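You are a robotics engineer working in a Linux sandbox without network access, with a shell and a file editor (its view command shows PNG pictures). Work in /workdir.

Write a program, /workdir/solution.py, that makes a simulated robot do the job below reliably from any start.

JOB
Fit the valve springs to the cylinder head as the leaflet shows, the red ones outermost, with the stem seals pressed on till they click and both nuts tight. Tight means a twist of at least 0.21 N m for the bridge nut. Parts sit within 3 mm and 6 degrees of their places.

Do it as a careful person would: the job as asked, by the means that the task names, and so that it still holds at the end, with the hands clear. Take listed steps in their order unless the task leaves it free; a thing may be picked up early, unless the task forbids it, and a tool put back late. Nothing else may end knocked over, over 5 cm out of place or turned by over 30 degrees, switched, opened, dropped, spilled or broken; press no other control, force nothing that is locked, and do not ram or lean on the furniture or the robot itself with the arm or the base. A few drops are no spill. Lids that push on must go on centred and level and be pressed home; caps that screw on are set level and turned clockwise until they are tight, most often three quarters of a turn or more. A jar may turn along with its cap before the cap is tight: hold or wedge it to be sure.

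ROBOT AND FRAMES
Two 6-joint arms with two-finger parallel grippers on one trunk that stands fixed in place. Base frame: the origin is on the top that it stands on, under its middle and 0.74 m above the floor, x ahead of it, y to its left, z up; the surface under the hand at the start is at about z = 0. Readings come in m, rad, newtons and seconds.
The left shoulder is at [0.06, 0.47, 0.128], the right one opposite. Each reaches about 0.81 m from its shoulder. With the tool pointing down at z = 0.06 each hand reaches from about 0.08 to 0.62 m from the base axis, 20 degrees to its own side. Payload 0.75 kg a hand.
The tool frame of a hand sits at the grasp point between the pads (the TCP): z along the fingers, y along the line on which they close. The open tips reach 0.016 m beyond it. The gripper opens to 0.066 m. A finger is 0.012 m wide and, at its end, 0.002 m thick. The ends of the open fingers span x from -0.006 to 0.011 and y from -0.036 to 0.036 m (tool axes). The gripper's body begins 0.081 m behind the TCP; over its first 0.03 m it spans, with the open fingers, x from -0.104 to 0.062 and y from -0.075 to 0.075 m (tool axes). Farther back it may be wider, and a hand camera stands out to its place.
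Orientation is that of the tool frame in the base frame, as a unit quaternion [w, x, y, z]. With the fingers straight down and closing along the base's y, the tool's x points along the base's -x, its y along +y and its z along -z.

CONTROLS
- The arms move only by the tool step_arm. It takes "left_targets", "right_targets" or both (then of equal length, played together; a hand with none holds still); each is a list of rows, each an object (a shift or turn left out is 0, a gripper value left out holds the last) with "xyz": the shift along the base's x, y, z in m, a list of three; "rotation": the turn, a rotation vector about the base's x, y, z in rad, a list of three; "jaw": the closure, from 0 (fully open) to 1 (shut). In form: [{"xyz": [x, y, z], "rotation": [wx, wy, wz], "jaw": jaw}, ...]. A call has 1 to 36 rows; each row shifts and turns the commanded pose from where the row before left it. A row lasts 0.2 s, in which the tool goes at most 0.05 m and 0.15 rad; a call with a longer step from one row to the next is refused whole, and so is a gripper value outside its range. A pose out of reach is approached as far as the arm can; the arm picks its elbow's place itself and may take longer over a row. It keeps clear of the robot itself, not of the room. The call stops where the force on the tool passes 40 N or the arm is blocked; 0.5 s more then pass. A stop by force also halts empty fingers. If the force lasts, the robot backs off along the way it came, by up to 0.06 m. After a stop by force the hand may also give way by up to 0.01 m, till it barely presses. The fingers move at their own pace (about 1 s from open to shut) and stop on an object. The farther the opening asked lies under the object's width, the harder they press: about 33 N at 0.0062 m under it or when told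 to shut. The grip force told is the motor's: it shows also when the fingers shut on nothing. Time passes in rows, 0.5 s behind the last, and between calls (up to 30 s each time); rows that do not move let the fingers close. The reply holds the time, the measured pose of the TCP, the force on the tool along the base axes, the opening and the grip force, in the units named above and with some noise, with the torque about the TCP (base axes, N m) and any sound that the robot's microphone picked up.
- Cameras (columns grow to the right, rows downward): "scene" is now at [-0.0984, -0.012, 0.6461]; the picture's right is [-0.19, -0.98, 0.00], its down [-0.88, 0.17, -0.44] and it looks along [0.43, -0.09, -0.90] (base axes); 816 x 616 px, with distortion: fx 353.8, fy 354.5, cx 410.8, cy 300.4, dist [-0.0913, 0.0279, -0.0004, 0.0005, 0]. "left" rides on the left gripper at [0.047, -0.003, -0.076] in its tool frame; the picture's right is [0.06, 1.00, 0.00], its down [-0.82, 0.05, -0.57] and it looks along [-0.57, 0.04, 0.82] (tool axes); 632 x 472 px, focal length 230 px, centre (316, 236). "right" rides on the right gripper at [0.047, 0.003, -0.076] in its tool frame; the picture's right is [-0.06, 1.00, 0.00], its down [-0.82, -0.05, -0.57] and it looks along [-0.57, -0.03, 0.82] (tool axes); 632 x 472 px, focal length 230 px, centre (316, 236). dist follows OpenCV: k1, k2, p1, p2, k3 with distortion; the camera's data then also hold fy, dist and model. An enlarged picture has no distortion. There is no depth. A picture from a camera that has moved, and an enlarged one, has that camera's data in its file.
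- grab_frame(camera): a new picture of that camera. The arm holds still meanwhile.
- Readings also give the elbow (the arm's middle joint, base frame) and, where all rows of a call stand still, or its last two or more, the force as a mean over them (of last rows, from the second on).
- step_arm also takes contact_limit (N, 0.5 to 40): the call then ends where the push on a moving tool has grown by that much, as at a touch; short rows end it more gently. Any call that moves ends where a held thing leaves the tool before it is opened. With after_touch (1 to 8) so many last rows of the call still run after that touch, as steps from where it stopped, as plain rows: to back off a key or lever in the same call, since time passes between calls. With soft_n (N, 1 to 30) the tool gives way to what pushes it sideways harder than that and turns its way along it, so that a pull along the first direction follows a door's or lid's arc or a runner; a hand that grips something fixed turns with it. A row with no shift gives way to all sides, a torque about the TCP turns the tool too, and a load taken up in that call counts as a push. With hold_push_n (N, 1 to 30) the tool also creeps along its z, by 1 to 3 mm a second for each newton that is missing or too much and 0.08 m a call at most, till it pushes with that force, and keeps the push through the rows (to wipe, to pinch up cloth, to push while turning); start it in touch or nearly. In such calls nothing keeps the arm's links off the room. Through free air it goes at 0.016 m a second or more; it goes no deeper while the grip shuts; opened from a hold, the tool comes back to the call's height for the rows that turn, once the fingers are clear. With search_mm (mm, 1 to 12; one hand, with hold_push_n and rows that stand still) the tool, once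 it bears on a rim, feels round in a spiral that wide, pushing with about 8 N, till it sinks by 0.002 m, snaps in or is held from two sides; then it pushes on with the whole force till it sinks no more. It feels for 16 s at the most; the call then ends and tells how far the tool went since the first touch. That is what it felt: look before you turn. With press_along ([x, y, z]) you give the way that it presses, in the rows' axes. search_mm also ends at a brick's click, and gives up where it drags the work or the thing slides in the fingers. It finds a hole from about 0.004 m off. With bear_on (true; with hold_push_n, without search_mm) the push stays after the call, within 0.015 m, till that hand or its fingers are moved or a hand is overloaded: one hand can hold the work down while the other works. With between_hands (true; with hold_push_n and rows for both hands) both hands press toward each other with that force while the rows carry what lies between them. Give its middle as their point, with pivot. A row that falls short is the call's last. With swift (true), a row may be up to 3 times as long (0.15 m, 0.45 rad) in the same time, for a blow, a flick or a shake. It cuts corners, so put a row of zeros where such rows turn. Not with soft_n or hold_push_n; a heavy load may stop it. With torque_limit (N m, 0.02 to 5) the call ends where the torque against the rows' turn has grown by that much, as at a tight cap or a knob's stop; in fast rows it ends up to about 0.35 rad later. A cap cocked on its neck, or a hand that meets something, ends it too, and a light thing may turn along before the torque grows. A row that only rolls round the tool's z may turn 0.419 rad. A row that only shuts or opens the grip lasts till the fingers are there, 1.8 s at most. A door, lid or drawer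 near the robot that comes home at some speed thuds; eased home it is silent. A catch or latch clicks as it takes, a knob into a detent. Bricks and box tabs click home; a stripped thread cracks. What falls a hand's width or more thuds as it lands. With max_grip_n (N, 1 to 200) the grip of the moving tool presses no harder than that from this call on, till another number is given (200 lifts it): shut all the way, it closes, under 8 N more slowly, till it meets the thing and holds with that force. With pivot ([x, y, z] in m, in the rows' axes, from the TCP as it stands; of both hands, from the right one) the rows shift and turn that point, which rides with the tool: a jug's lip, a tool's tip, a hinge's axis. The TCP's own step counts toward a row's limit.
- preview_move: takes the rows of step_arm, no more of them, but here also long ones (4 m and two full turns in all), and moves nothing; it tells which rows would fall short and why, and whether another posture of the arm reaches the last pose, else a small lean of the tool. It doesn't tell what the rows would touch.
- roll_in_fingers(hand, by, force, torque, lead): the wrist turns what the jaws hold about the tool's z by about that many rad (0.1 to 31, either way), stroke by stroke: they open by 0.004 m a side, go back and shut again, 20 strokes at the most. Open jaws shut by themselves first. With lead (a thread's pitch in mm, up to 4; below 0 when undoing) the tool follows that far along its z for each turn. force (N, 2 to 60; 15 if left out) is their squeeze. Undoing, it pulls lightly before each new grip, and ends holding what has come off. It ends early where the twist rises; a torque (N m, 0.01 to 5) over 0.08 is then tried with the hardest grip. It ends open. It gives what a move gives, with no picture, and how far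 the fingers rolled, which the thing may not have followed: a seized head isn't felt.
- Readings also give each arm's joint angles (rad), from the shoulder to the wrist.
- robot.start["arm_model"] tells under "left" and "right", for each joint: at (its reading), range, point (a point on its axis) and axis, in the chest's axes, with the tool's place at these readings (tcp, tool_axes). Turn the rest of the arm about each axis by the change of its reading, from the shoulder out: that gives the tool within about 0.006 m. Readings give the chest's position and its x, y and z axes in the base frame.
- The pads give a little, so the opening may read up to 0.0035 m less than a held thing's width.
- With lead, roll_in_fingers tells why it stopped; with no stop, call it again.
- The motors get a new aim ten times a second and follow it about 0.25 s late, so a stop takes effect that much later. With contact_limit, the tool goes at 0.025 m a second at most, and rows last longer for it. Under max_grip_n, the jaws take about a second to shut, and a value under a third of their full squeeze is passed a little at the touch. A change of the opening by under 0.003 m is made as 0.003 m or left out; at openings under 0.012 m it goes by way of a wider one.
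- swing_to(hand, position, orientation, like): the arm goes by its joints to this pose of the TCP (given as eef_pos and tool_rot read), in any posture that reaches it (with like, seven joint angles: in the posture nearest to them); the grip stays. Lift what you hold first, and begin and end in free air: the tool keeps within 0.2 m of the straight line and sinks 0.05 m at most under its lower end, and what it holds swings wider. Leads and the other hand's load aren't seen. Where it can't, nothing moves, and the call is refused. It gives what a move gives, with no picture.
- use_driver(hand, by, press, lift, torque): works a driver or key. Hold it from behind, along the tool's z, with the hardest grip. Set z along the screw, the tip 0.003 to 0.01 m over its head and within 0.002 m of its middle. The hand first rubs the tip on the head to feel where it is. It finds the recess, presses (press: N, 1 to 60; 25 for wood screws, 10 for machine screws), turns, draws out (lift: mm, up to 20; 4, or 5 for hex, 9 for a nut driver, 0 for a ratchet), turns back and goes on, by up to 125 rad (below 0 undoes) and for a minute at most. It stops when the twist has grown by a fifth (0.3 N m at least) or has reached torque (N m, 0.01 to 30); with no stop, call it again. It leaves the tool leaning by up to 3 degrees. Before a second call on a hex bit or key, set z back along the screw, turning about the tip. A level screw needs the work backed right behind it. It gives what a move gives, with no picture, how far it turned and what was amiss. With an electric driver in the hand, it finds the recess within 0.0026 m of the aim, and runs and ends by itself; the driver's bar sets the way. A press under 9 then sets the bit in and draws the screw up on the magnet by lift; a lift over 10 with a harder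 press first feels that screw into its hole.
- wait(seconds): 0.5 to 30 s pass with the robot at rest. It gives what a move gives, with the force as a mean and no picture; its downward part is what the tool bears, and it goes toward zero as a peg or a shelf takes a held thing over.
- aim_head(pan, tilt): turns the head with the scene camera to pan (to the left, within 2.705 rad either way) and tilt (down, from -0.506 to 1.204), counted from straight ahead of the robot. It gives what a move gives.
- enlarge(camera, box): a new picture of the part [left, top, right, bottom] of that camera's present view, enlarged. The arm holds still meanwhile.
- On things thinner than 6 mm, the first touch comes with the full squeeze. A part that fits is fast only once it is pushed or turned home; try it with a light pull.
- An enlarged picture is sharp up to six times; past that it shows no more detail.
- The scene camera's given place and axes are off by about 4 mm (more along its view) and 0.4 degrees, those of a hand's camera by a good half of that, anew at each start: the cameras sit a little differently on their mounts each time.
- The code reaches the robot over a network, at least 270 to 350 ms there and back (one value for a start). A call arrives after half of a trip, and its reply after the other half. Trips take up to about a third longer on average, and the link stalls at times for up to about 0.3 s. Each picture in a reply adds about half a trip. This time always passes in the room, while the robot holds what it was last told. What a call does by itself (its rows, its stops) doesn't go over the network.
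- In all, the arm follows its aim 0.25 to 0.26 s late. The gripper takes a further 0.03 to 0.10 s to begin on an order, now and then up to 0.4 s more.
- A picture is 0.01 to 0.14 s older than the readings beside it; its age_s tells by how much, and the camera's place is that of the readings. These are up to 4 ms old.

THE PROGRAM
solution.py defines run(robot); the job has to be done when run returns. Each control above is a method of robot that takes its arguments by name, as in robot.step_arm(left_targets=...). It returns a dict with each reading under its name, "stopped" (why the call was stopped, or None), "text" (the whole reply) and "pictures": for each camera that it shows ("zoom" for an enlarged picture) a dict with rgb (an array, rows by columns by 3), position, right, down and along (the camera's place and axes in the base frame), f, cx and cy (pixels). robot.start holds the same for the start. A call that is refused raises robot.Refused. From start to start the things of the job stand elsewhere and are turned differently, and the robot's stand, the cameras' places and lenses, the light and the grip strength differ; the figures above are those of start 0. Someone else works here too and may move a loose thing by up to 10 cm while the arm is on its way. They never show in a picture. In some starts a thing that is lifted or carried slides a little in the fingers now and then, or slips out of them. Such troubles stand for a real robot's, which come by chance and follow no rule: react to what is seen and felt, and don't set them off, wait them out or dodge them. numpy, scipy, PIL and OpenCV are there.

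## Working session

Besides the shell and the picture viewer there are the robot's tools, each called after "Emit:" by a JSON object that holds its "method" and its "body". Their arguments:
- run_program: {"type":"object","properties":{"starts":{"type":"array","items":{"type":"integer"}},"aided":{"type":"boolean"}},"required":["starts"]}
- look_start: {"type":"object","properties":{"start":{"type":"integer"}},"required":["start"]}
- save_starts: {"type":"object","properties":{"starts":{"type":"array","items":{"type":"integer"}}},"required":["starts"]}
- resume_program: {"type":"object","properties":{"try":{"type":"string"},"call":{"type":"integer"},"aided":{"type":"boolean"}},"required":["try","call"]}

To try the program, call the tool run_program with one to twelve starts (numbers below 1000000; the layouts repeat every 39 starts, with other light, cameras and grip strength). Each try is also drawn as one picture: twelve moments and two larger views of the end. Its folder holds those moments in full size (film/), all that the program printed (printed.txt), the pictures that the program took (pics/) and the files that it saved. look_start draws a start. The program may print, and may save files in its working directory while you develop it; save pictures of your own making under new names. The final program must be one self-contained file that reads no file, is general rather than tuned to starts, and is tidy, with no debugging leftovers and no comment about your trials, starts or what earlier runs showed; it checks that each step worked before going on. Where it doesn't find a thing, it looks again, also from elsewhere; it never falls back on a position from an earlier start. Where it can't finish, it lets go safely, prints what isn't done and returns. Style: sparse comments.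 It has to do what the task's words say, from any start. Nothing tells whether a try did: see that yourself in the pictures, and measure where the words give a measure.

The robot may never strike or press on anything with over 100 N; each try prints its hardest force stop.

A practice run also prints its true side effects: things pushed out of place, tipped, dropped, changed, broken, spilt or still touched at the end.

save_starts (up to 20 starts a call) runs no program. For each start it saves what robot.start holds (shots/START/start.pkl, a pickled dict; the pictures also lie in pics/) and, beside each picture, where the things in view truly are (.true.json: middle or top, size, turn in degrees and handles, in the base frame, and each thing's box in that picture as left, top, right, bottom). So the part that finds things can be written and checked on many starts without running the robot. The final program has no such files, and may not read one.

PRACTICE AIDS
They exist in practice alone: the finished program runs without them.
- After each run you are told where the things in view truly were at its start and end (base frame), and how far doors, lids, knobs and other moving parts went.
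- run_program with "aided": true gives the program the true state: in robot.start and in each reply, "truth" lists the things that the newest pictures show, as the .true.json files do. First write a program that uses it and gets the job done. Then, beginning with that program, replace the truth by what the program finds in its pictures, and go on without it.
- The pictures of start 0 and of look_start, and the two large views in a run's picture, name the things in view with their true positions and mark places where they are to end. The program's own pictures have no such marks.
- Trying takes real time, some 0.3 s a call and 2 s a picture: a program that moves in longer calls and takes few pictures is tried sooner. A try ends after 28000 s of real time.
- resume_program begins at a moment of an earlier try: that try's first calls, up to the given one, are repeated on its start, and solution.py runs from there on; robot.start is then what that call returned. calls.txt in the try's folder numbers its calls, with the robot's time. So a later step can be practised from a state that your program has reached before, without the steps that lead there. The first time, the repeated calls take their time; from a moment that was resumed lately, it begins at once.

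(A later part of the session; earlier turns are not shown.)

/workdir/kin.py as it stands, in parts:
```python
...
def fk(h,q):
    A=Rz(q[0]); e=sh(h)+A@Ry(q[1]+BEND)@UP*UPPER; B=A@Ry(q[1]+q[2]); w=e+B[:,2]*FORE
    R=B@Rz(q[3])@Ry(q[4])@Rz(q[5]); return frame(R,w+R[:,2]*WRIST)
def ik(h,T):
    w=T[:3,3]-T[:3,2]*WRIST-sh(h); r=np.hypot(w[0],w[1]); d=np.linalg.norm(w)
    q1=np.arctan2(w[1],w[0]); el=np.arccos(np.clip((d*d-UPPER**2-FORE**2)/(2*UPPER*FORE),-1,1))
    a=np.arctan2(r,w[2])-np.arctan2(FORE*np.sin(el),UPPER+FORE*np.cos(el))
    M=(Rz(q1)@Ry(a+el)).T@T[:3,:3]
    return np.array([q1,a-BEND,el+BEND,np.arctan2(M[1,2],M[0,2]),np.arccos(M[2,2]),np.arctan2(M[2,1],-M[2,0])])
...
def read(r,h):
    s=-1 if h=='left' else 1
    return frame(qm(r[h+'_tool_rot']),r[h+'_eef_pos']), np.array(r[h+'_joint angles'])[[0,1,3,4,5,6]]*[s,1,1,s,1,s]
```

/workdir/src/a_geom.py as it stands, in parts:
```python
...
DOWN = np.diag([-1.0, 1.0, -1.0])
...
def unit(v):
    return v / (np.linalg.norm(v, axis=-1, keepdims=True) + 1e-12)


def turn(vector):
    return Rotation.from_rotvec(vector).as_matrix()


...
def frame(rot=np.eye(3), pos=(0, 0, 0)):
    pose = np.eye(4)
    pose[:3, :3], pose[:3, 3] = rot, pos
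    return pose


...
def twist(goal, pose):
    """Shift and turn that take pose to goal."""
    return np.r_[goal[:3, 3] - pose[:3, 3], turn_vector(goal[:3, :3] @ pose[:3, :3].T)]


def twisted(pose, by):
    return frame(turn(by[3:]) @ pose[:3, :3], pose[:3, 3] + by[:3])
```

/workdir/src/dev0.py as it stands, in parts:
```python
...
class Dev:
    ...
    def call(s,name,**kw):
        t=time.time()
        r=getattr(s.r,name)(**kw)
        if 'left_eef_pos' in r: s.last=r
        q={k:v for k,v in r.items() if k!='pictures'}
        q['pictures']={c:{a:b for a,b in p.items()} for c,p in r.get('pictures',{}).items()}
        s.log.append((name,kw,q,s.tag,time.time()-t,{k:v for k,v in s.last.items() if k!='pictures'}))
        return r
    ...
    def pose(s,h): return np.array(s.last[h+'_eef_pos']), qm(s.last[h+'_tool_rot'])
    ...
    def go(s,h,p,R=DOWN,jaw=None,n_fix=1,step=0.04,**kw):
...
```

```bash
cd /workdir; head -34 runs/006*/printed.txt
```

```text
start      [285.7 -25.5 235.6] [-20.  10.   8.] [0.9, -0.2, -0.7] [-0.02, -0.01, -0.01] 0.0
move       [285.8 -63.9 194.3] [-26.  16.   8.] [2.5, 6.4, 1.2] [0.04, 0.03, -0.07] 1.1
wait       [285.6 -64.8 194.2] [-26.  16.   8.] [3.3, 5.5, 0.6] [-0.03, 0.06, -0.05] 3.0
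wait       [285.6 -65.  194.3] [-26.  16.   8.] [2.5, 5.3, 0.7] [-0.05, 0.06, -0.03] 4.9
wait       [285.6 -65.2 194.4] [-26.  16.   8.] [1.6, 5.9, 1.4] [0.02, 0.04, -0.09] 6.7
wait       [285.6 -65.3 194.6] [-26.  16.   8.] [2.6, 4.7, 1.6] [0.0, 0.04, -0.06] 8.5
wait6      [285.4 -65.6 194.7] [-24.  14.   8.] [2.4, 2.7, 1.0] [-0.03, 0.05, -0.03] 15.3
zero       [285.4 -65.7 194.8] [-24.  14.   8.] [1.0, 3.7, 0.2] [-0.03, 0.01, -0.04] 16.4
zero       [285.4 -65.7 194.9] [-24.  14.   8.] [1.5, 3.3, 0.1] [-0.03, 0.01, -0.06] 17.4
zero       [285.4 -65.8 195. ] [-24.  14.   8.] [1.4, 3.6, -0.4] [-0.07, -0.01, -0.03] 18.4
zero       [285.4 -65.8 195.1] [-24.  14.   8.] [1.4, 3.1, 0.3] [-0.04, 0.03, -0.05] 19.5
out        [323.3 -67.7 199.6] [-16.  10.   8.] [-4.3, -5.7, -2.2] [0.03, -0.01, -0.07] 20.7
back       [287.7 -65.4 193.6] [-26.  16.  12.] [3.0, 6.1, 1.3] [-0.07, 0.03, 0.08] 21.9
out        [321.3 -68.7 198.2] [-16.  10.   8.] [-3.1, -4.8, -1.9] [0.02, -0.04, -0.06] 23.1
back       [286.2 -65.6 192.7] [-26.  16.  12.] [3.5, 6.0, 2.4] [-0.01, -0.01, 0.04] 24.5
out        [322.8 -68.  197.9] [-16.  10.   6.] [-3.7, -5.4, -2.4] [0.05, -0.03, 0.01] 25.7
back       [287.1 -66.3 191.7] [-26.  16.  12.] [4.2, 5.2, 1.3] [-0.06, 0.04, 0.05] 26.9
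wait2      [286.7 -66.8 191.7] [-26.  16.  10.] [2.8, 5.4, 0.9] [-0.05, 0.02, 0.04] 29.8
out        [ 282.9 -104.7  193.3] [-24.  14.   8.] [3.0, 5.8, 0.7] [-0.04, 0.0, -0.05] 31.1
back       [284.4 -70.2 198.6] [-16.   8.  10.] [-2.4, -5.4, -2.5] [0.06, -0.03, 0.05] 32.4
out        [ 285.4 -104.   195.4] [-22.  14.   8.] [3.4, 5.1, 1.6] [0.03, 0.01, -0.04] 33.6
back       [284.6 -68.7 198.6] [-16.   8.  10.] [-2.4, -5.2, -2.0] [0.03, 0.0, 0.09] 34.9
out        [ 285.7 -101.   195.1] [-24.  14.   8.] [3.1, 4.5, 1.7] [-0.05, 0.02, -0.07] 36.1
back       [283.9 -68.4 198. ] [-16.   8.  10.] [-3.5, -4.5, -1.8] [0.03, 0.03, 0.05] 37.3
wait2      [284.1 -67.6 198.2] [-16.   8.  10.] [-2.5, -4.6, -2.6] [0.01, -0.03, 0.03] 40.1
out        [283.3 -69.2 227.4] [-16.   8.  10.] [-1.3, -4.5, -2.7] [0.03, -0.02, 0.0] 41.4
back       [284.8 -66.8 197.5] [-16.   8.  10.] [0.8, 3.3, 1.2] [-0.03, 0.01, 0.0] 42.6
out        [284.4 -67.5 227.6] [-16.   8.  10.] [-2.0, -5.3, -3.3] [0.04, -0.02, 0.1] 43.8
back       [284.9 -66.3 194. ] [-22.  12.  10.] [2.3, 4.4, 0.2] [-0.05, 0.0, 0.0] 45.0
out        [284.1 -67.4 228. ] [-16.   8.  10.] [-3.5, -5.2, -2.6] [0.07, -0.01, 0.01] 46.2
back       [285.8 -64.8 196.2] [-18.   8.  10.] [1.8, 3.4, 1.4] [-0.02, 0.0, 0.03] 47.5
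wait2      [285.8 -65.  195.6] [-18.  10.  10.] [1.4, 3.0, 1.1] [-0.05, 0.06, 0.05] 50.3
rot        [285.1 -65.7 195. ] [-16.2  18.2 499.1] [0.2, 2.4, 0.6] [0.06, -0.02, -0.08] 52.0
back       [285.1 -65.8 195. ] [-20.  14.  16.] [1.8, 2.4, 1.0] [-0.01, -0.01, 0.05] 53.6
```

```bash
cd /workdir; (cat src/dev0.py; cat src/a_geom.py; sed 1d kin.py; cat <<'E'
def run(robot):
    d=Dev(robot); rng=np.random.default_rng(0); out=[]
    for h,s in (('right',-1),('left',1)):
        c=read(robot.start,h)[0]; c=frame(DOWN,c[:3,3]+[0,0,0.006])
        def send(Ts):
            nonlocal c
            rows=[]
            for T in Ts:
                t=twist(T,c); rows.append({'xyz':t[:3].tolist(),'rotation':t[3:].tolist()}); c=T
            r=d.call('step_arm',**{h+'_targets':rows})
            T,q=read(r,h); out.append((h,d.tag,ik(h,c),ik(h,T),q,r[h+'_wrist_force'],r[h+'_torque'],d.log[-1][4]))
        def move(T):
            t=twist(T,c); n=int(max(1,np.ceil(np.linalg.norm(t[:3])/0.04),np.ceil(np.linalg.norm(t[3:])/0.13))); c0=c
            send([twisted(c0,t*(i+1)/n) for i in range(n)])
        for p,w in (([0.28,0.3*s,0.2],[0,0,0]),([0.22,0.42*s,0.11],[0,0,0]),([0.38,0.3*s,0.12],[0.4*s*-1,0,0.5]),([0.27,0.02*s,0.19],[0,0,0]),([0.27,0.0,0.2],[-0.45*s,0,0]),([0.15,0.25*s,0.2],[0,0,0]),([0.1,0.2*s,0.08],[0,0,0]),([0.25,0.35*s,0.25],[0,0,0])):
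            d.tag='move'; move(frame(turn(w)@DOWN,p)); q0=ik(h,c)
            for sg in (1,-1,1,-1):
                d.tag='w%d'%sg; qa=ik(h,c); qb=q0+sg*0.025*np.array([1,1,-1,1,1,1])
                send([fk(h,qa+(qb-qa)*f) for f in (0.4,0.7,0.9,1,1)])
    pickle.dump(out,open('id.pkl','wb'))
E
) > solution.py
```

```text
(no output)
```

Emit:
{"method": "run_program", "body": {"starts": [0,1,2,3]}}

```text
start 0: the program ran to its end; ended at 149 s after 80 calls; force stops 0; side effects: none; picture: runs/007_start0/film.png
truly, at the start (base frame, m): red valve spring middle [0.353, 0.301, 0.034], turned 160.0 degrees; spring retainer middle [0.306, -0.347, 0.019], turned -149.0 degrees; blue valve spring middle [0.293, 0.257, 0.034], turned 153.0 degrees; spring retainer middle [0.225, -0.33, 0.008], turned 178.0 degrees; blue valve spring middle [0.394, 0.26, 0.013], turned 91.0 degrees; spring retainer middle [0.221, -0.436, 0.005], turned -91.0 degrees; red valve spring middle [0.308, 0.2, 0.034], turned -101.0 degrees; spring retainer middle [0.434, -0.358, 0.005], turned -41.0 degrees; spring bridge middle [0.37, -0.315, 0.019], turned -90.0 degrees; stem seal middle [0.227, 0.151, 0.007], turned 96.0 degrees; stem seal middle [0.28, 0.343, 0.021], turned 0.0 degrees; stem seal middle [0.312, 0.411, 0.007], turned -84.0 degrees; stem seal middle [0.196, 0.216, 0.007], turned 39.0 degrees; bridge nut middle [0.24, -0.189, 0.022], turned -25.0 degrees; bridge nut middle [0.197, -0.387, 0.008], turned 21.0 degrees; twin head middle [0.275, 0.0, 0.071], turned -90.0 degrees
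truly, at the end (base frame, m): red valve spring middle [0.353, 0.301, 0.034], turned 160.0 degrees; spring retainer middle [0.306, -0.347, 0.019], turned -149.0 degrees; blue valve spring middle [0.293, 0.257, 0.034], turned 153.0 degrees; spring retainer middle [0.225, -0.33, 0.008], turned 178.0 degrees; blue valve spring middle [0.394, 0.26, 0.013], turned 91.0 degrees; spring retainer middle [0.221, -0.436, 0.005], turned -91.0 degrees; red valve spring middle [0.308, 0.2, 0.034], turned -101.0 degrees; spring retainer middle [0.434, -0.358, 0.005], turned -41.0 degrees; spring bridge middle [0.37, -0.315, 0.019], turned -90.0 degrees; stem seal middle [0.227, 0.151, 0.007], turned 96.0 degrees; stem seal middle [0.28, 0.343, 0.021], turned 0.0 degrees; stem seal middle [0.312, 0.411, 0.007], turned -84.0 degrees; stem seal middle [0.196, 0.216, 0.007], turned 39.0 degrees; bridge nut middle [0.24, -0.189, 0.022], turned -25.0 degrees; bridge nut middle [0.197, -0.387, 0.008], turned 21.0 degrees; spring board middle [0.293, 0.282, 0.01], turned -101.0 degrees

start 1: the program ran to its end; ended at 147 s after 80 calls; force stops 1, the hardest at 56 N; side effects: none; picture: runs/007_start1/film.png
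truly, at the start (base frame, m): red valve spring middle [0.426, 0.19, 0.013], turned -90.0 degrees; spring retainer middle [0.478, -0.315, 0.005], turned 137.0 degrees; blue valve spring middle [0.356, 0.183, 0.034], turned -107.0 degrees; spring retainer middle [0.368, -0.219, 0.008], turned -65.0 degrees; blue valve spring middle [0.289, 0.195, 0.034], turned 177.0 degrees; spring retainer middle [0.29, -0.316, 0.019], turned 171.0 degrees; red valve spring middle [0.344, 0.134, 0.034], turned 1.0 degrees; spring retainer middle [0.302, -0.472, 0.019], turned -23.0 degrees; spring bridge middle [0.424, -0.335, 0.019], turned -90.0 degrees; stem seal middle [0.405, 0.145, 0.007], turned -50.0 degrees; stem seal middle [0.33, 0.268, 0.021], turned 100.0 degrees; stem seal middle [0.268, 0.311, 0.007], turned 12.0 degrees; stem seal middle [0.307, 0.101, 0.007], turned -104.0 degrees; bridge nut middle [0.253, -0.504, 0.008], turned -17.0 degrees; bridge nut middle [0.363, -0.441, 0.022], turned 130.0 degrees; twin head middle [0.325, -0.05, 0.071], turned -90.0 degrees
truly, at the end (base frame, m): red valve spring middle [0.426, 0.19, 0.013], turned -90.0 degrees; spring retainer middle [0.478, -0.315, 0.005], turned 137.0 degrees; blue valve spring middle [0.356, 0.183, 0.034], turned -107.0 degrees; spring retainer middle [0.368, -0.219, 0.008], turned -65.0 degrees; blue valve spring middle [0.289, 0.195, 0.034], turned 177.0 degrees; spring retainer middle [0.29, -0.316, 0.019], turned 171.0 degrees; red valve spring middle [0.344, 0.134, 0.034], turned 1.0 degrees; spring retainer middle [0.302, -0.472, 0.019], turned -23.0 degrees; spring bridge middle [0.424, -0.335, 0.019], turned -90.0 degrees; stem seal middle [0.405, 0.145, 0.007], turned -50.0 degrees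; stem seal middle [0.33, 0.268, 0.021], turned 100.0 degrees; stem seal middle [0.268, 0.311, 0.007], turned 12.0 degrees; stem seal middle [0.306, 0.101, 0.007], turned -103.0 degrees; bridge nut middle [0.253, -0.504, 0.008], turned -17.0 degrees; bridge nut middle [0.363, -0.441, 0.022], turned 130.0 degrees; spring board middle [0.335, 0.236, 0.01], turned -91.0 degrees

start 2: the program ran to its end; ended at 153 s after 80 calls; force stops 0; side effects: none; picture: runs/007_start2/film.png
truly, at the start (base frame, m): red valve spring middle [0.427, 0.182, 0.013], turned -97.0 degrees; spring retainer middle [0.357, -0.329, 0.019], turned -130.0 degrees; blue valve spring middle [0.265, 0.2, 0.02], turned -66.0 degrees; spring retainer middle [0.273, -0.29, 0.008], turned 62.0 degrees; blue valve spring middle [0.287, 0.372, 0.013], turned 174.0 degrees; spring retainer middle [0.372, -0.391, 0.019], turned -163.0 degrees; red valve spring middle [0.296, 0.107, 0.019], turned -126.0 degrees; spring retainer middle [0.301, -0.36, 0.019], turned -159.0 degrees; spring bridge middle [0.451, -0.493, 0.015], turned -98.0 degrees; stem seal middle [0.337, 0.275, 0.021], turned 45.0 degrees; stem seal middle [0.335, 0.179, 0.021], turned -153.0 degrees; stem seal middle [0.348, 0.312, 0.021], turned 147.0 degrees; stem seal middle [0.376, 0.126, 0.007], turned 9.0 degrees; bridge nut middle [0.483, -0.296, 0.008], turned -83.0 degrees; bridge nut middle [0.274, -0.46, 0.014], turned -116.0 degrees; twin head middle [0.325, -0.05, 0.071], turned -90.0 degrees
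truly, at the end (base frame, m): red valve spring middle [0.427, 0.182, 0.013], turned -97.0 degrees; spring retainer middle [0.357, -0.329, 0.019], turned -130.0 degrees; blue valve spring middle [0.265, 0.2, 0.02], turned -66.0 degrees; spring retainer middle [0.273, -0.29, 0.008], turned 62.0 degrees; blue valve spring middle [0.287, 0.372, 0.013], turned 174.0 degrees; spring retainer middle [0.372, -0.391, 0.019], turned -163.0 degrees; red valve spring middle [0.296, 0.107, 0.019], turned -126.0 degrees; spring retainer middle [0.301, -0.36, 0.019], turned -159.0 degrees; spring bridge middle [0.451, -0.493, 0.015], turned -98.0 degrees; stem seal middle [0.337, 0.275, 0.021], turned 45.0 degrees; stem seal middle [0.335, 0.179, 0.021], turned -153.0 degrees; stem seal middle [0.348, 0.312, 0.021], turned 147.0 degrees; stem seal middle [0.376, 0.126, 0.007], turned 9.0 degrees; bridge nut middle [0.483, -0.296, 0.008], turned -83.0 degrees; bridge nut middle [0.274, -0.46, 0.014], turned -116.0 degrees; retainer board middle [0.363, -0.365, 0.011], turned -90.0 degrees

start 3: the program ran to its end; ended at 151 s after 80 calls; force stops 0; side effects: none; picture: runs/007_start3/film.png
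truly, at the start (base frame, m): red valve spring middle [0.318, 0.171, 0.02], turned -116.0 degrees; spring retainer middle [0.226, -0.248, 0.008], turned 123.0 degrees; blue valve spring middle [0.397, 0.292, 0.013], turned 91.0 degrees; spring retainer middle [0.417, -0.17, 0.005], turned -18.0 degrees; blue valve spring middle [0.32, 0.264, 0.034], turned -90.0 degrees; spring retainer middle [0.316, -0.239, 0.019], turned 107.0 degrees; red valve spring middle [0.243, 0.155, 0.019], turned -9.0 degrees; spring retainer middle [0.258, -0.438, 0.019], turned 143.0 degrees; spring bridge middle [0.411, -0.369, 0.015], turned -78.0 degrees; stem seal middle [0.347, 0.374, 0.021], turned 14.0 degrees; stem seal middle [0.217, 0.41, 0.007], turned 112.0 degrees; stem seal middle [0.223, 0.266, 0.007], turned 96.0 degrees; stem seal middle [0.267, 0.296, 0.021], turned 63.0 degrees; bridge nut middle [0.207, -0.456, 0.008], turned -95.0 degrees; bridge nut middle [0.326, -0.371, 0.022], turned 12.0 degrees; retainer board middle [0.315, -0.315, 0.011], turned -90.0 degrees
truly, at the end (base frame, m): red valve spring middle [0.318, 0.171, 0.02], turned -116.0 degrees; spring retainer middle [0.226, -0.248, 0.008], turned 123.0 degrees; blue valve spring middle [0.397, 0.292, 0.013], turned 91.0 degrees; spring retainer middle [0.417, -0.17, 0.005], turned -18.0 degrees; blue valve spring middle [0.32, 0.264, 0.034], turned -90.0 degrees; spring retainer middle [0.316, -0.239, 0.019], turned 107.0 degrees; red valve spring middle [0.243, 0.155, 0.019], turned -9.0 degrees; spring retainer middle [0.258, -0.438, 0.019], turned 143.0 degrees; spring bridge middle [0.411, -0.369, 0.015], turned -78.0 degrees; stem seal middle [0.347, 0.374, 0.021], turned 14.0 degrees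; stem seal middle [0.217, 0.41, 0.007], turned 112.0 degrees; stem seal middle [0.223, 0.266, 0.007], turned 96.0 degrees; stem seal middle [0.267, 0.296, 0.021], turned 63.0 degrees; bridge nut middle [0.207, -0.456, 0.008], turned -95.0 degrees; bridge nut middle [0.326, -0.371, 0.022], turned 12.0 degrees; spring board middle [0.29, 0.29, 0.01], turned -90.0 degrees
```

```bash
cd /workdir; ls -ld --time-style=full-iso runs/0{07,08,09,10}*/{solution.py,id.pkl}; cat > an2.py <<'E'
import pickle,glob,numpy as np
np.set_printoptions(suppress=True,linewidth=220,precision=1)
for f in sorted(glob.glob('runs/*/id.pkl')):
    O=pickle.load(open(f,'rb')); print(f, np.mean([o[-1] for o in O]))
    for i in range(0,len(O),5):
        u=np.array([o[2]-o[3] for o in O[i+1:i+5]])*1000*[1,1,-1,1,1,1]
        print(O[i][0][0],'q',np.round(O[i][2],1),'d',(u[0]+u[2]-u[1]-u[3])/4,'sag',u.mean(0)*[1,1,-1,1,1,1],'rep',np.abs(np.r_[u[0]-u[2],u[1]-u[3]]).reshape(2,6).max(0))
E
python3 an2.py
```

```text
-rw-r--r-- 1 agent agent 25439 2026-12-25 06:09:04.756217281 +0000 runs/007_start0/id.pkl
-rw-r--r-- 1 agent agent  6199 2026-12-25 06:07:38.112928519 +0000 runs/007_start0/solution.py
-rw-r--r-- 1 agent agent 25439 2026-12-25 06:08:58.388363036 +0000 runs/007_start1/id.pkl
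-rw-r--r-- 1 agent agent  6199 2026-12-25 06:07:35.733716857 +0000 runs/007_start1/solution.py
-rw-r--r-- 1 agent agent 25439 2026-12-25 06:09:03.422130357 +0000 runs/007_start2/id.pkl
-rw-r--r-- 1 agent agent  6199 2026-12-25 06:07:37.677406707 +0000 runs/007_start2/solution.py
-rw-r--r-- 1 agent agent 25439 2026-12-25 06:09:01.233818810 +0000 runs/007_start3/id.pkl
-rw-r--r-- 1 agent agent  6199 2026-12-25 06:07:36.709241895 +0000 runs/007_start3/solution.py
runs/007_start0/id.pkl 1.0727168053388596
r q [ 0.7 -0.3  1.9  0.   1.5  0.7] d [4.8 5.2 8.1 0.6 4.6 5.3] sag [  2.6  -1.4   1.6  -1.  -16.9  12.5] rep [1.5 1.1 7.  2.8 8.8 1.3]
r q [ 0.3 -0.6  2.5 -0.   1.2  0.3] d [ 0.3  3.   6.4  4.4  0.9 -0.1] sag [  5.9   8.6   4.6  -3.5 -23.3  17.8] rep [2.6 7.2 1.2 3.4 4.3 1.6]
r q [ 0.3  0.1  1.9  0.4  1.2 -0.4] d [ 5.8 10.2  9.2  2.9  5.1  5.8] sag [  2.3  -6.1   1.2   3.1 -16.9   3.8] rep [ 0.8  4.8 10.2  2.3 10.5  3.1]
r q [ 1.1  0.5  1.  -0.   1.7  1.1] d [ 5.  12.3  7.6  2.7  1.7  4.3] sag [  0.1 -18.1   4.3  -0.8 -14.2   9.2] rep [4.4 2.5 3.7 1.8 1.7 6.3]
r q [1.1 0.3 1.4 0.2 1.1 1. ] d [ 5.6 12.2  7.5  1.5  1.5  2.9] sag [  0.9 -14.3   0.9   1.9 -14.2   6.5] rep [ 3.7  5.1  3.9  7.4  3.2 12.9]
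r q [ 1.2 -0.4  2.1  0.   1.5  1.2] d [3.5 5.4 7.8 3.2 2.2 1.7] sag [  3.3  -0.3   6.4  -2.5 -20.5  12.8] rep [3.6 1.4 4.1 3.1 5.2 7.8]
r q [ 1.4 -0.1  2.3 -0.   1.   1.4] d [3.3 6.3 6.6 2.  1.1 1.3] sag [ -0.3   6.4  -0.9   1.  -20.   10.4] rep [8.  5.8 7.6 3.8 7.7 8. ]
r q [ 0.6 -0.4  1.9 -0.   1.7  0.6] d [7.6 5.4 7.7 1.1 3.6 2.3] sag [  5.1  -6.9  10.7  -2.9 -17.7  13.6] rep [5.1 4.3 3.2 2.  3.7 4.8]
l q [-0.7 -0.3  1.9  0.   1.5 -0.7] d [2.3 7.5 8.4 3.8 1.8 6.5] sag [ -0.   -7.  -19.8  -0.7   6.2  -3.7] rep [8.  3.2 1.4 4.1 0.5 8.5]
l q [-0.3 -0.6  2.5 -0.   1.2 -0.3] d [1.5 3.3 8.7 2.5 3.  2.9] sag [  0.5   0.4 -16.5  -0.2   2.   -1.1] rep [3.8 4.6 2.4 5.1 0.6 5.3]
l q [-0.3 -0.1  2.1 -0.4  1.  -0.6] d [3.8 8.6 7.8 4.  1.  4.1] sag [ -0.2 -11.2 -14.6  -4.1   0.8  -5.6] rep [4.4 3.5 1.9 6.  5.9 6.1]
l q [-1.1  0.5  1.  -0.   1.7 -1.1] d [ 4.1 11.7  5.3  1.7  1.   5.8] sag [  4.2 -21.6 -15.3  -0.9   0.6   0.2] rep [4.1 3.4 7.  2.7 7.1 6.2]
l q [-1.1  0.3  1.4 -0.2  1.1 -1. ] d [ 3.8 10.   5.4  3.   0.2  4.9] sag [  2.4 -12.8 -25.4  -4.7   6.7  -2. ] rep [4.1 7.4 8.1 4.2 2.3 8. ]
l q [-1.2 -0.4  2.1 -0.   1.5 -1.2] d [3.2 3.7 7.  1.4 2.  6.2] sag [  4.7  -7.3 -16.3  -0.3   4.6   3. ] rep [10.7  4.1  5.2  6.6  2.4 12. ]
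l q [-1.4 -0.1  2.3 -0.   1.  -1.4] d [3.3 7.1 7.1 3.9 2.3 3.9] sag [  2.1 -12.7 -12.2   1.8   3.8  -3.5] rep [1.8 2.4 5.3 2.4 2.6 2.6]
l q [-0.6 -0.4  1.9  0.   1.7 -0.6] d [4.2 6.8 7.2 1.6 1.  5.5] sag [  0.6  -1.7 -18.6  -0.8   3.4  -3.7] rep [3.4 6.9 6.7 2.5 4.4 5.3]
runs/007_start1/id.pkl 1.0188218414783479
r q [ 0.7 -0.3  1.9  0.   1.5  0.7] d [4.4 8.  9.2 1.7 2.7 6.4] sag [  4.   -4.2   0.   -1.6 -15.1  14.4] rep [5.8 2.9 7.4 4.  4.8 4.3]
r q [ 0.3 -0.6  2.5 -0.   1.2  0.3] d [0.7 3.2 8.9 3.8 1.6 0.1] sag [  6.6   4.1   2.8  -1.3 -20.3  15.3] rep [14.4  8.1  4.3  1.1  4.2 16.5]
r q [ 0.3  0.1  1.9  0.4  1.2 -0.4] d [ 4.6 12.5 11.3  3.5  3.7  2.1] sag [  4.   -8.1  -1.9   3.1 -14.7   7. ] rep [4.2 0.4 6.1 6.2 9.  4.8]
r q [ 1.1  0.5  1.  -0.   1.7  1.1] d [-0.7 25.7 28.9 16.3 16.2 -5.7] sag [ 410.7  425.6 -776.5 -100.9  387.8  654.8] rep [29.8  1.   5.6  7.1  1.7  2.7]
r q [1.1 0.3 1.4 0.2 1.1 1. ] d [ -8.6  21.3  24.8  22.6  12.2 -16. ] sag [ 485.2  294.1 -572.7 -333.5   98.8  902. ] rep [ 3.4 13.7  4.4  4.3  5.2 11.1]
r q [ 1.2 -0.4  2.1  0.   1.5  1.2] d [-28.9  30.7  24.9  34.6  -8.8 -39. ] sag [1074.1  271.3 -310.2 -118.7   17.9 1313.2] rep [5.3 6.4 0.9 0.5 4.  6.9]
r q [ 1.4 -0.1  2.3 -0.   1.   1.4] d [-43.7  38.6  25.8  42.5   1.  -67.1] sag [1081.9  515.1 -440.3 -146.3  -37.1 1389.8] rep [12.5 10.5  3.2  1.8  6.8 12.8]
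r q [ 0.6 -0.4  1.9 -0.   1.7  0.6] d [-1.  25.8 24.9 29.  -8.9 -3.6] sag [ 931.4 -232.1  152.9 -131.9   20.3 1163.8] rep [6.  0.2 3.  5.3 6.7 8. ]
l q [-0.7 -0.3  1.9  0.   1.5 -0.7] d [3.7 6.6 6.7 2.2 2.4 4.4] sag [-0.9 -7.6 -6.5  0.  -3.3 -7.2] rep [ 0.9  2.5  8.7  1.2 10.6  1.1]
l q [-0.3 -0.6  2.5 -0.   1.2 -0.3] d [5.8 4.7 6.8 2.9 0.6 2.3] sag [ 5.6 -1.5 -4.7  1.1 -6.5 -0. ] rep [ 8.6  4.9  5.5  6.2 10.3 10.8]
l q [-0.3 -0.1  2.1 -0.4  1.  -0.6] d [ 5.2  9.7 10.2  3.7  4.2  3.6] sag [ 1.6 -9.5 -6.3 -5.  -3.8  0.3] rep [ 9.   3.   2.8 10.5  3.4 17.6]
l q [-1.1  0.5  1.  -0.   1.7 -1.1] d [ 4.3 12.5  3.9  3.   1.6  3.9] sag [  1.9 -21.   -4.9   0.2  -3.2  -4. ] rep [5.1 7.3 7.6 4.2 3.1 8.6]
l q [-1.1  0.3  1.4 -0.2  1.1 -1. ] d [ 4.  11.1  6.   3.  -0.9  4.1] sag [  3.  -19.7  -4.8  -5.1  -6.7   0.6] rep [2.8 6.3 4.6 4.9 4.4 5.8]
l q [-1.2 -0.4  2.1 -0.   1.5 -1.2] d [4.1 6.9 9.2 3.9 3.4 4.7] sag [-0.5 -8.8 -3.6 -1.4 -5.2 -4.1] rep [7.4 1.3 2.  4.1 3.7 9.7]
l q [-1.4 -0.1  2.3 -0.   1.  -1.4] d [ 6.4  9.3 10.3  2.6  4.6  7. ] sag [ 0.1 -8.4 -4.6 -0.6 -4.8 -4.8] rep [3.8 4.6 7.5 4.7 7.2 3.4]
l q [-0.6 -0.4  1.9  0.   1.7 -0.6] d [4.4 6.8 8.4 2.2 2.  5.6] sag [ -4.3  -5.4  -7.1   0.9  -2.6 -10.5] rep [3.8 5.3 4.6 2.9 2.2 5.1]
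runs/007_start2/id.pkl 1.0600011616945266
r q [ 0.7 -0.3  1.9  0.   1.5  0.7] d [4.4 8.2 9.4 2.9 3.7 3.3] sag [  1.4  -2.1  -3.    0.2 -12.5  10.7] rep [3.  5.9 4.5 3.7 8.1 9.3]
r q [ 0.3 -0.6  2.5 -0.   1.2  0.3] d [3.3 5.3 8.6 5.  1.1 0.9] sag [  4.3   9.   -0.   -1.1 -20.5  15.4] rep [7.6 0.7 5.5 2.  4.7 7. ]
r q [ 0.3  0.1  1.9  0.4  1.2 -0.4] d [5.7 7.8 5.9 2.2 1.7 3.9] sag [  5.   -4.6  -2.9   5.9 -14.4   5.7] rep [5.2 5.  1.9 4.3 1.6 9. ]
r q [ 1.1  0.5  1.  -0.   1.7  1.1] d [ 5.9 11.5  5.3  1.1  1.3  4.7] sag [  1.2 -13.6  -6.3  -2.  -10.3   7.7] rep [ 5.8  9.4 15.3  2.6 12.1  5.7]
r q [1.1 0.3 1.4 0.2 1.1 1. ] d [ 5.7 11.4  7.7  3.2  1.8  4.4] sag [ -1.  -12.   -7.7   2.7  -9.    4.1] rep [4.  4.3 6.9 2.1 3.7 8.7]
r q [ 1.2 -0.4  2.1  0.   1.5  1.2] d [4.7 7.6 9.3 2.9 3.6 4.1] sag [  2.8   4.2  -2.8  -0.4 -13.9  13.1] rep [3.8 3.7 2.9 4.6 4.7 3.5]
r q [ 1.4 -0.1  2.3 -0.   1.   1.4] d [2.6 7.  8.1 4.2 1.8 0.1] sag [ -1.6   6.3  -5.   -0.9 -18.6   6.7] rep [5.9 3.4 3.2 0.8 1.7 7.9]
r q [ 0.6 -0.4  1.9 -0.   1.7  0.6] d [ 4.9  7.2 11.4  1.7  4.6  0.7] sag [  6.4  -3.5   5.2  -2.4 -16.6  15. ] rep [4.1 2.4 1.3 1.2 1.1 4.2]
l q [-0.7 -0.3  1.9  0.   1.5 -0.7] d [5.  6.9 8.7 3.  2.1 6.6] sag [ -3.   -6.1 -12.3   2.1  -2.6  -7.5] rep [2.9 4.3 3.  4.1 1.5 4.4]
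l q [-0.3 -0.6  2.5 -0.   1.2 -0.3] d [5.  3.5 8.7 3.2 3.7 3.9] sag [ -8.8   2.2  -9.2   0.3  -5.4 -11.5] rep [10.9  9.2  5.   3.6  5.5 10. ]
l q [-0.3 -0.1  2.1 -0.4  1.  -0.6] d [5.6 7.9 8.4 1.2 2.  5.2] sag [ -0.1 -11.2  -9.   -4.4  -2.6  -0.2] rep [ 3.6  9.1 11.3 12.8  3.8  2.3]
l q [-1.1  0.5  1.  -0.   1.7 -1.1] d [ 4.9 14.   8.4  1.1  0.5  5.5] sag [  1.9 -17.3 -13.1   0.9   0.5  -1.9] rep [2.4 6.1 7.9 1.9 4.7 2.5]
l q [-1.1  0.3  1.4 -0.2  1.1 -1. ] d [ 5.4 11.1  6.5  2.4  2.4  6.8] sag [  2.3 -14.4 -15.5  -4.2  -1.5  -0.9] rep [1.2 2.7 7.2 4.1 7.3 3.2]
l q [-1.2 -0.4  2.1 -0.   1.5 -1.2] d [3.5 6.2 9.3 4.  1.8 3.7] sag [  0.6  -1.7 -14.6  -0.1  -0.7  -3.5] rep [7.5 1.3 2.  3.8 3.1 3.6]
l q [-1.4 -0.1  2.3 -0.   1.  -1.4] d [5.1 8.  7.9 3.8 1.2 5.2] sag [  0.6  -6.9 -12.8   2.3   1.5  -3.8] rep [3.1 3.7 5.2 2.5 1.6 5.9]
l q [-0.6 -0.4  1.9  0.   1.7 -0.6] d [ 5.6  7.5 10.   1.1  3.9  1.7] sag [ -1.4  -2.  -11.   -0.2  -1.1  -6.6] rep [ 6.   3.1 10.6  5.3 10.3  3.6]
runs/007_start3/id.pkl 1.0466505467891694
r q [ 0.7 -0.3  1.9  0.   1.5  0.7] d [3.2 5.3 6.7 2.5 1.  4. ] sag [  1.5 -12.8  -5.4   1.   -0.7   7.1] rep [2.3 1.5 2.1 7.2 1.2 2.3]
r q [ 0.3 -0.6  2.5 -0.   1.2  0.3] d [4.2 2.9 8.1 1.2 1.4 3.5] sag [-0.5 -9.5 -4.1  2.3  0.7  3.5] rep [1.9 1.6 1.9 4.  2.3 2.8]
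r q [ 0.3  0.1  1.9  0.4  1.2 -0.4] d [5.8 9.  7.4 1.8 0.9 7.4] sag [  1.  -18.1  -1.3   4.9  -0.6   3. ] rep [2.6 3.4 1.  0.4 1.9 3.7]
r q [ 1.1  0.5  1.  -0.   1.7  1.1] d [ 3.9 16.3 11.7  3.9  5.1  7. ] sag [  4.4 -29.2   6.7   0.8  -9.7  10.2] rep [1.3 5.9 7.1 4.5 9.8 2.6]
r q [1.1 0.3 1.4 0.2 1.1 1. ] d [ 4.  11.5  8.1  2.2  1.9  3. ] sag [  4.3 -24.1   1.2   2.3 -12.6   9.4] rep [4.5 0.8 3.6 0.5 6.6 2.8]
r q [ 1.2 -0.4  2.1  0.   1.5  1.2] d [ 5.   7.5 10.   2.4  4.1  8.3] sag [  7.2 -13.2  -2.1   1.9  -4.   13.8] rep [2.3 3.5 4.3 1.6 6.2 2.1]
r q [ 1.4 -0.1  2.3 -0.   1.   1.4] d [5.  7.7 8.9 3.1 1.5 6.3] sag [  7.6 -11.   -2.8  -0.3  -5.6  13.6] rep [1.1 3.1 1.3 3.3 3.8 1.2]
r q [ 0.6 -0.4  1.9 -0.   1.7  0.6] d [4.5 5.1 8.9 3.  2.8 4.3] sag [  4.4 -11.2  -2.2   0.2  -4.9   9.7] rep [7.6 1.7 1.7 4.2 2.3 5.2]
l q [-0.7 -0.3  1.9  0.   1.5 -0.7] d [5.6 6.6 8.5 1.1 0.6 5.6] sag [  1.9 -11.6 -13.7  -0.4   3.7   1.7] rep [0.9 1.  1.3 0.3 4.5 6.8]
l q [-0.3 -0.6  2.5 -0.   1.2 -0.3] d [2.3 4.6 9.9 3.3 2.5 2.3] sag [  5.3  -6.9 -10.6  -2.5   2.1   4.5] rep [14.6  8.2  5.3  7.7  1.9 17.3]
l q [-0.3 -0.1  2.1 -0.4  1.  -0.6] d [ 4.6  8.   8.4  2.6 -0.   4.4] sag [  2.2 -16.5  -8.3  -5.   -1.3   0.9] rep [0.2 2.4 3.8 2.3 4.5 8.2]
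l q [-1.1  0.5  1.  -0.   1.7 -1.1] d [ 4.2 13.2  9.5  1.9  3.   3.9] sag [ -0.3 -25.2  -9.2   2.7   0.3  -2.9] rep [3.6 2.8 4.6 3.6 3.5 2. ]
l q [-1.1  0.3  1.4 -0.2  1.1 -1. ] d [ 4.  11.1  8.7  4.   0.7  4.5] sag [  0.6 -23.6  -7.6  -0.8  -5.1   1.3] rep [2.8 2.2 6.  4.3 6.1 8.4]
l q [-1.2 -0.4  2.1 -0.   1.5 -1.2] d [ 4.2  3.5  7.3  2.8 -0.2  3.1] sag [  0.7 -10.4 -13.1   1.5   2.5  -1.2] rep [6.3 2.2 2.5 6.7 3.1 9. ]
l q [-1.4 -0.1  2.3 -0.   1.  -1.4] d [5.8 6.7 9.  2.  3.4 7.4] sag [ -0.1 -15.   -8.1   1.3   2.5  -1.4] rep [1.1 6.5 9.7 1.2 9.4 1.1]
l q [-0.6 -0.4  1.9  0.   1.7 -0.6] d [ 6.   7.1 10.6  1.5  3.2  3.3] sag [  2.3  -7.6 -14.5  -1.3   3.2  -1. ] rep [4.4 1.3 1.  1.1 1.6 4.4]ls: cannot access 'runs/008*/solution.py': No such file or directory
ls: cannot access 'runs/008*/id.pkl': No such file or directory
ls: cannot access 'runs/009*/solution.py': No such file or directory
ls: cannot access 'runs/009*/id.pkl': No such file or directory
ls: cannot access 'runs/010*/solution.py': No such file or directory
ls: cannot access 'runs/010*/id.pkl': No such file or directory
```

```bash
cd /workdir; (cat src/dev0.py; cat src/a_geom.py; sed 1d kin.py; cat <<'E'
def run(robot):
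    np.set_printoptions(suppress=True,linewidth=200,precision=1)
    d=Dev(robot); h='right'
    d.call('wait',seconds=0.5)
    rad=unit(np.array([0.43,0.9,0]))
    def f(): return np.array(d.last[h+'_wrist_force'])@rad
    for a,n in ((0,1),(0.00002,1),(0.0002,1),(0.0005,1),(0.0005,5)):
        F=[];P=[]
        for i in range(10):
            row={'xyz':(rad*a*(-1)**i/n).tolist()}
            d.call('step_arm',right_targets=[row]*n+[{}]*3); F.append(f()); P.append(d.pose(h)[0]*1000)
        print(a,n,np.array(F),(np.array(P)-P[0])@rad,np.ptp(P,axis=0),d.log[-1][4])
    d.call('wait',seconds=8); print('wait8 real',d.log[-1][4])
    d.go(h,[0.3,-0.35,0.25])
    T=read(d.last,h)[0]; q0=ik(h,T); print(q0)
    for q6 in np.radians([0,15,30,45,60,75,90,105,120,135,150,170]):
        res=[]
        for s in (1,-1):
            lo,hi=0.6,2.2
            for it in range(5):
                m=(lo+hi)/2; Ts=[fk(h,np.array([0.3,-0.3,1.4,0,0.6,0])),fk(h,np.array([0.3,-0.3,1.4,0,0.6,s*q6/2])),fk(h,np.array([0.3,-0.3,1.4,0,0.6,s*q6])),fk(h,np.array([0.3,-0.3,1.4,0,m,s*q6]))]
                rows=[];c=T
                for X in Ts: t=twist(X,c); rows.append({'xyz':t[:3].tolist(),'rotation':t[3:].tolist()}); c=X
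                tx=robot.preview_move(right_targets=rows)['text']
                if 'every row' in tx: lo=m
                else: hi=m; why=tx
            res.append(round(lo,2))
        print(round(np.degrees(q6)),res,why[:150] if lo<2.1 else '')
E
) > solution.py
```

```text
(no output)
```

Emit:
{"method": "run_program", "body": {"starts": [0]}}

```text
start 0: the program ran to its end; ended at 143 s after 174 calls; force stops 0; side effects: none; picture: runs/008_start0/film.png
truly, at the start (base frame, m): red valve spring middle [0.353, 0.301, 0.034], turned 160.0 degrees; spring retainer middle [0.306, -0.347, 0.019], turned -149.0 degrees; blue valve spring middle [0.293, 0.257, 0.034], turned 153.0 degrees; spring retainer middle [0.225, -0.33, 0.008], turned 178.0 degrees; blue valve spring middle [0.394, 0.26, 0.013], turned 91.0 degrees; spring retainer middle [0.221, -0.436, 0.005], turned -91.0 degrees; red valve spring middle [0.308, 0.2, 0.034], turned -101.0 degrees; spring retainer middle [0.434, -0.358, 0.005], turned -41.0 degrees; spring bridge middle [0.37, -0.315, 0.019], turned -90.0 degrees; stem seal middle [0.227, 0.151, 0.007], turned 96.0 degrees; stem seal middle [0.28, 0.343, 0.021], turned 0.0 degrees; stem seal middle [0.312, 0.411, 0.007], turned -84.0 degrees; stem seal middle [0.196, 0.216, 0.007], turned 39.0 degrees; bridge nut middle [0.24, -0.189, 0.022], turned -25.0 degrees; bridge nut middle [0.197, -0.387, 0.008], turned 21.0 degrees; twin head middle [0.275, 0.0, 0.071], turned -90.0 degrees
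truly, at the end (base frame, m): red valve spring middle [0.353, 0.301, 0.034], turned 160.0 degrees; spring retainer middle [0.306, -0.347, 0.019], turned -149.0 degrees; blue valve spring middle [0.293, 0.257, 0.034], turned 153.0 degrees; spring retainer middle [0.225, -0.33, 0.008], turned 178.0 degrees; blue valve spring middle [0.394, 0.26, 0.013], turned 91.0 degrees; spring retainer middle [0.221, -0.436, 0.005], turned -91.0 degrees; red valve spring middle [0.308, 0.2, 0.034], turned -101.0 degrees; spring retainer middle [0.434, -0.358, 0.005], turned -41.0 degrees; spring bridge middle [0.37, -0.315, 0.019], turned -90.0 degrees; stem seal middle [0.227, 0.151, 0.007], turned 96.0 degrees; stem seal middle [0.28, 0.343, 0.021], turned 0.0 degrees; stem seal middle [0.312, 0.411, 0.007], turned -84.0 degrees; stem seal middle [0.196, 0.216, 0.007], turned 39.0 degrees; bridge nut middle [0.24, -0.189, 0.022], turned -25.0 degrees; bridge nut middle [0.197, -0.387, 0.008], turned 21.0 degrees; retainer board middle [0.315, -0.315, 0.011], turned -90.0 degrees
0 1 [4.2 4.  4.  3.4 2.5 3.  2.7 2.1 1.8 2.3] [ 0.   0.  -0.1 -0.1 -0.2 -0.2 -0.2 -0.3 -0.3 -0.3] [0.1 0.3 0.4] 0.6174235343933105
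2e-05 1 [1.2 1.1 0.4 1.4 2.  1.5 0.2 0.9 1.8 1. ] [ 0.  -0.1 -0.1 -0.1 -0.1 -0.1 -0.1 -0.1 -0.1 -0.2] [0.  0.2 0.1] 1.3591935634613037
0.0002 1 [ 0.3  1.9 -5.9 -5.8 -5.6  1.1  3.3  4.  -8.   0.4] [ 0.   0.  -0.4 -0.7 -0.6 -0.2  0.1  0.1 -0.2  0.2] [0.5 0.8 1. ] 1.1136651039123535
0.0005 1 [-6.7 -4.7 -0.7  0.5 -6.4 -5.6 -6.5 -5.1 -4.  -2.5] [0.  0.1 0.4 0.4 0.2 0.4 0.5 0.5 0.6 0.6] [0.2 0.6 1.1] 1.11197829246521
0.0005 5 [-2.8  2.8  2.4  7.6 -4.8  2.8 -5.9 -4.  -1.2 -2.6] [ 0.   0.3  0.3  0.1 -0.5 -0.4 -0.3 -0.4  0.2  0.2] [0.5 0.7 3.5] 1.0720930099487305
wait8 real 3.501987934112549
go right 0 [3.5 2.1 5.5] [0.8 0.3 0. ] None [3.3, 1.2, 1.8] 102.9 
go right 1 [ 0.  -1.6  1.1] [0.2 0.5 0. ] None [2.0, 1.2, 1.1] 103.9 
[ 0.5 -0.3  1.8  0.   1.6  0.5]
0 [2.15, 2.15] 
15 [2.15, 2.15] 
30 [2.15, 2.15] 
45 [2.15, 2.15] 
60 [2.15, 2.15] 
75 [2.15, 2.15] 
90 [2.15, 2.15] 
105 [2.15, 2.15] 
120 [2.15, 2.15] 
135 [2.15, 2.15] 
150 [2.15, 2.15] 
170 [2.15, 2.15]
```

```bash
cd /workdir; (cat src/dev0.py; cat src/a_geom.py; sed 1d kin.py; cat <<'E'
def run(robot):
    np.set_printoptions(suppress=True,linewidth=200,precision=1)
    d=Dev(robot); h='right'
    rad=unit(np.array([0.43,0.9,0]))
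    def f(): return np.array(d.last[h+'_wrist_force'])@rad
    for a,n,z,kw in ((0.00005,1,0,{}),(0.00009,1,0,{}),(0.0002,1,0,{}),(0.0002,1,3,{}),(0.0005,10,0,{}),(0.0005,1,0,{}),(0.0005,1,0,dict(contact_limit=20)),(0.0005,4,0,dict(contact_limit=20))):
        F=[];P=[];t=d.last['clock']
        for i in range(12):
            row={'xyz':(rad*a*(-1)**i/n).tolist()}
            d.call('step_arm',right_targets=[row]*n+[{}]*z,**kw); F.append(f()); P.append(d.pose(h)[0]*1000)
        print(a,n,z,kw,np.array(F),(np.array(P)-P[0])@rad,np.ptp(P,axis=0),round((d.last['clock']-t)/12,2))
E
) > solution.py
```

```text
(no output)
```

Emit:
{"method": "run_program", "body": {"starts": [0]}}

```text
start 0: the program ran to its end; ended at 136 s after 96 calls; force stops 0; side effects: none; picture: runs/009_start0/film.png
truly, at the start (base frame, m): red valve spring middle [0.353, 0.301, 0.034], turned 160.0 degrees; spring retainer middle [0.306, -0.347, 0.019], turned -149.0 degrees; blue valve spring middle [0.293, 0.257, 0.034], turned 153.0 degrees; spring retainer middle [0.225, -0.33, 0.008], turned 178.0 degrees; blue valve spring middle [0.394, 0.26, 0.013], turned 91.0 degrees; spring retainer middle [0.221, -0.436, 0.005], turned -91.0 degrees; red valve spring middle [0.308, 0.2, 0.034], turned -101.0 degrees; spring retainer middle [0.434, -0.358, 0.005], turned -41.0 degrees; spring bridge middle [0.37, -0.315, 0.019], turned -90.0 degrees; stem seal middle [0.227, 0.151, 0.007], turned 96.0 degrees; stem seal middle [0.28, 0.343, 0.021], turned 0.0 degrees; stem seal middle [0.312, 0.411, 0.007], turned -84.0 degrees; stem seal middle [0.196, 0.216, 0.007], turned 39.0 degrees; bridge nut middle [0.24, -0.189, 0.022], turned -25.0 degrees; bridge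 nut middle [0.197, -0.387, 0.008], turned 21.0 degrees; twin head middle [0.275, 0.0, 0.071], turned -90.0 degrees
truly, at the end (base frame, m): red valve spring middle [0.353, 0.301, 0.034], turned 160.0 degrees; spring retainer middle [0.306, -0.347, 0.019], turned -149.0 degrees; blue valve spring middle [0.293, 0.257, 0.034], turned 153.0 degrees; spring retainer middle [0.225, -0.33, 0.008], turned 178.0 degrees; blue valve spring middle [0.394, 0.26, 0.013], turned 91.0 degrees; spring retainer middle [0.221, -0.436, 0.005], turned -91.0 degrees; red valve spring middle [0.308, 0.2, 0.034], turned -101.0 degrees; spring retainer middle [0.434, -0.358, 0.005], turned -41.0 degrees; spring bridge middle [0.37, -0.315, 0.019], turned -90.0 degrees; stem seal middle [0.227, 0.151, 0.007], turned 96.0 degrees; stem seal middle [0.28, 0.343, 0.021], turned 0.0 degrees; stem seal middle [0.312, 0.411, 0.007], turned -84.0 degrees; stem seal middle [0.196, 0.216, 0.007], turned 39.0 degrees; bridge nut middle [0.24, -0.189, 0.022], turned -25.0 degrees; bridge nut middle [0.197, -0.387, 0.008], turned 21.0 degrees; twin head middle [0.275, 0.0, 0.071], turned -90.0 degrees
5e-05 1 0 {} [5.6 4.6 3.7 4.  4.  3.1 3.8 3.4 2.9 2.6 3.2 2. ] [ 0.  -0.1 -0.1 -0.1 -0.2 -0.2 -0.2 -0.2 -0.3 -0.3 -0.4 -0.4] [0.2 0.3 0.4] 1.03
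9e-05 1 0 {} [ 2.4  1.8  3.4 -6.3 -0.5  5.4 -2.2  1.2  1.6  1.4  1.5 -3.6] [ 0.   0.   0.  -0.4 -0.4  0.2  0.   0.   0.   0.   0.  -0.6] [0.6 0.6 1.1] 1.04
0.0002 1 0 {} [-0.5 -0.3  5.4  4.4 -0.3  4.9 -4.  -2.5 -2.4 -2.6 -0.8 -7.3] [0.  0.1 0.8 0.7 0.7 1.3 0.  0.  0.1 0.1 0.1 0.1] [0.7 1.1 1.4] 1.04
0.0002 1 3 {} [-6.7 -5.7 -4.2 -4.2 -4.   4.5  6.   4.9 -3.6 -4.3 -1.1  2.4] [ 0.   0.1  0.2  0.2  0.3  0.8  0.4  0.4 -0.2 -0.2 -0.2  0.3] [0.5 0.9 2.8] 1.63
0.0005 10 0 {} [3.1 2.8 2.  2.7 1.2 0.6 1.2 1.1 0.8 0.9 1.1 1.7] [ 0.   0.  -0.1 -0.1 -0.2 -0.2 -0.2 -0.2 -0.3 -0.3 -0.3 -0.3] [0.1 0.3 0.3] 2.83
0.0005 1 0 {} [ 0.8  1.  -6.6 -0.6 -1.  -1.  -1.3  3.5  1.6 -1.7 -7.2 -6.7] [ 0.   0.  -0.2 -0.1 -0.1 -0.  -0.   0.2  0.2  0.2 -0.1 -0.3] [0.2 0.4 1.6] 1.03
0.0005 1 0 {'contact_limit': 20} [ 0.3 -1.1 -7.1  4.8 -6.6 -1.4 -1.8  3.8 -1.3 -1.2 -3.6  2.3] [0.  0.1 0.  0.6 0.  0.1 0.1 0.5 0.5 0.5 0.3 0.3] [0.4 0.5 0.7] 1.06
0.0005 4 0 {'contact_limit': 20} [-7.7  4.5 -3.9  2.  -4.4  5.   4.7  6.6 -6.8 -2.7 -2.2  4.6] [ 0.  -0.1 -0.4  0.4 -0.1  0.5  0.7  0.4 -0.1 -0.4 -0.4  0.3] [0.7 0.9 3.9] 1.63
```

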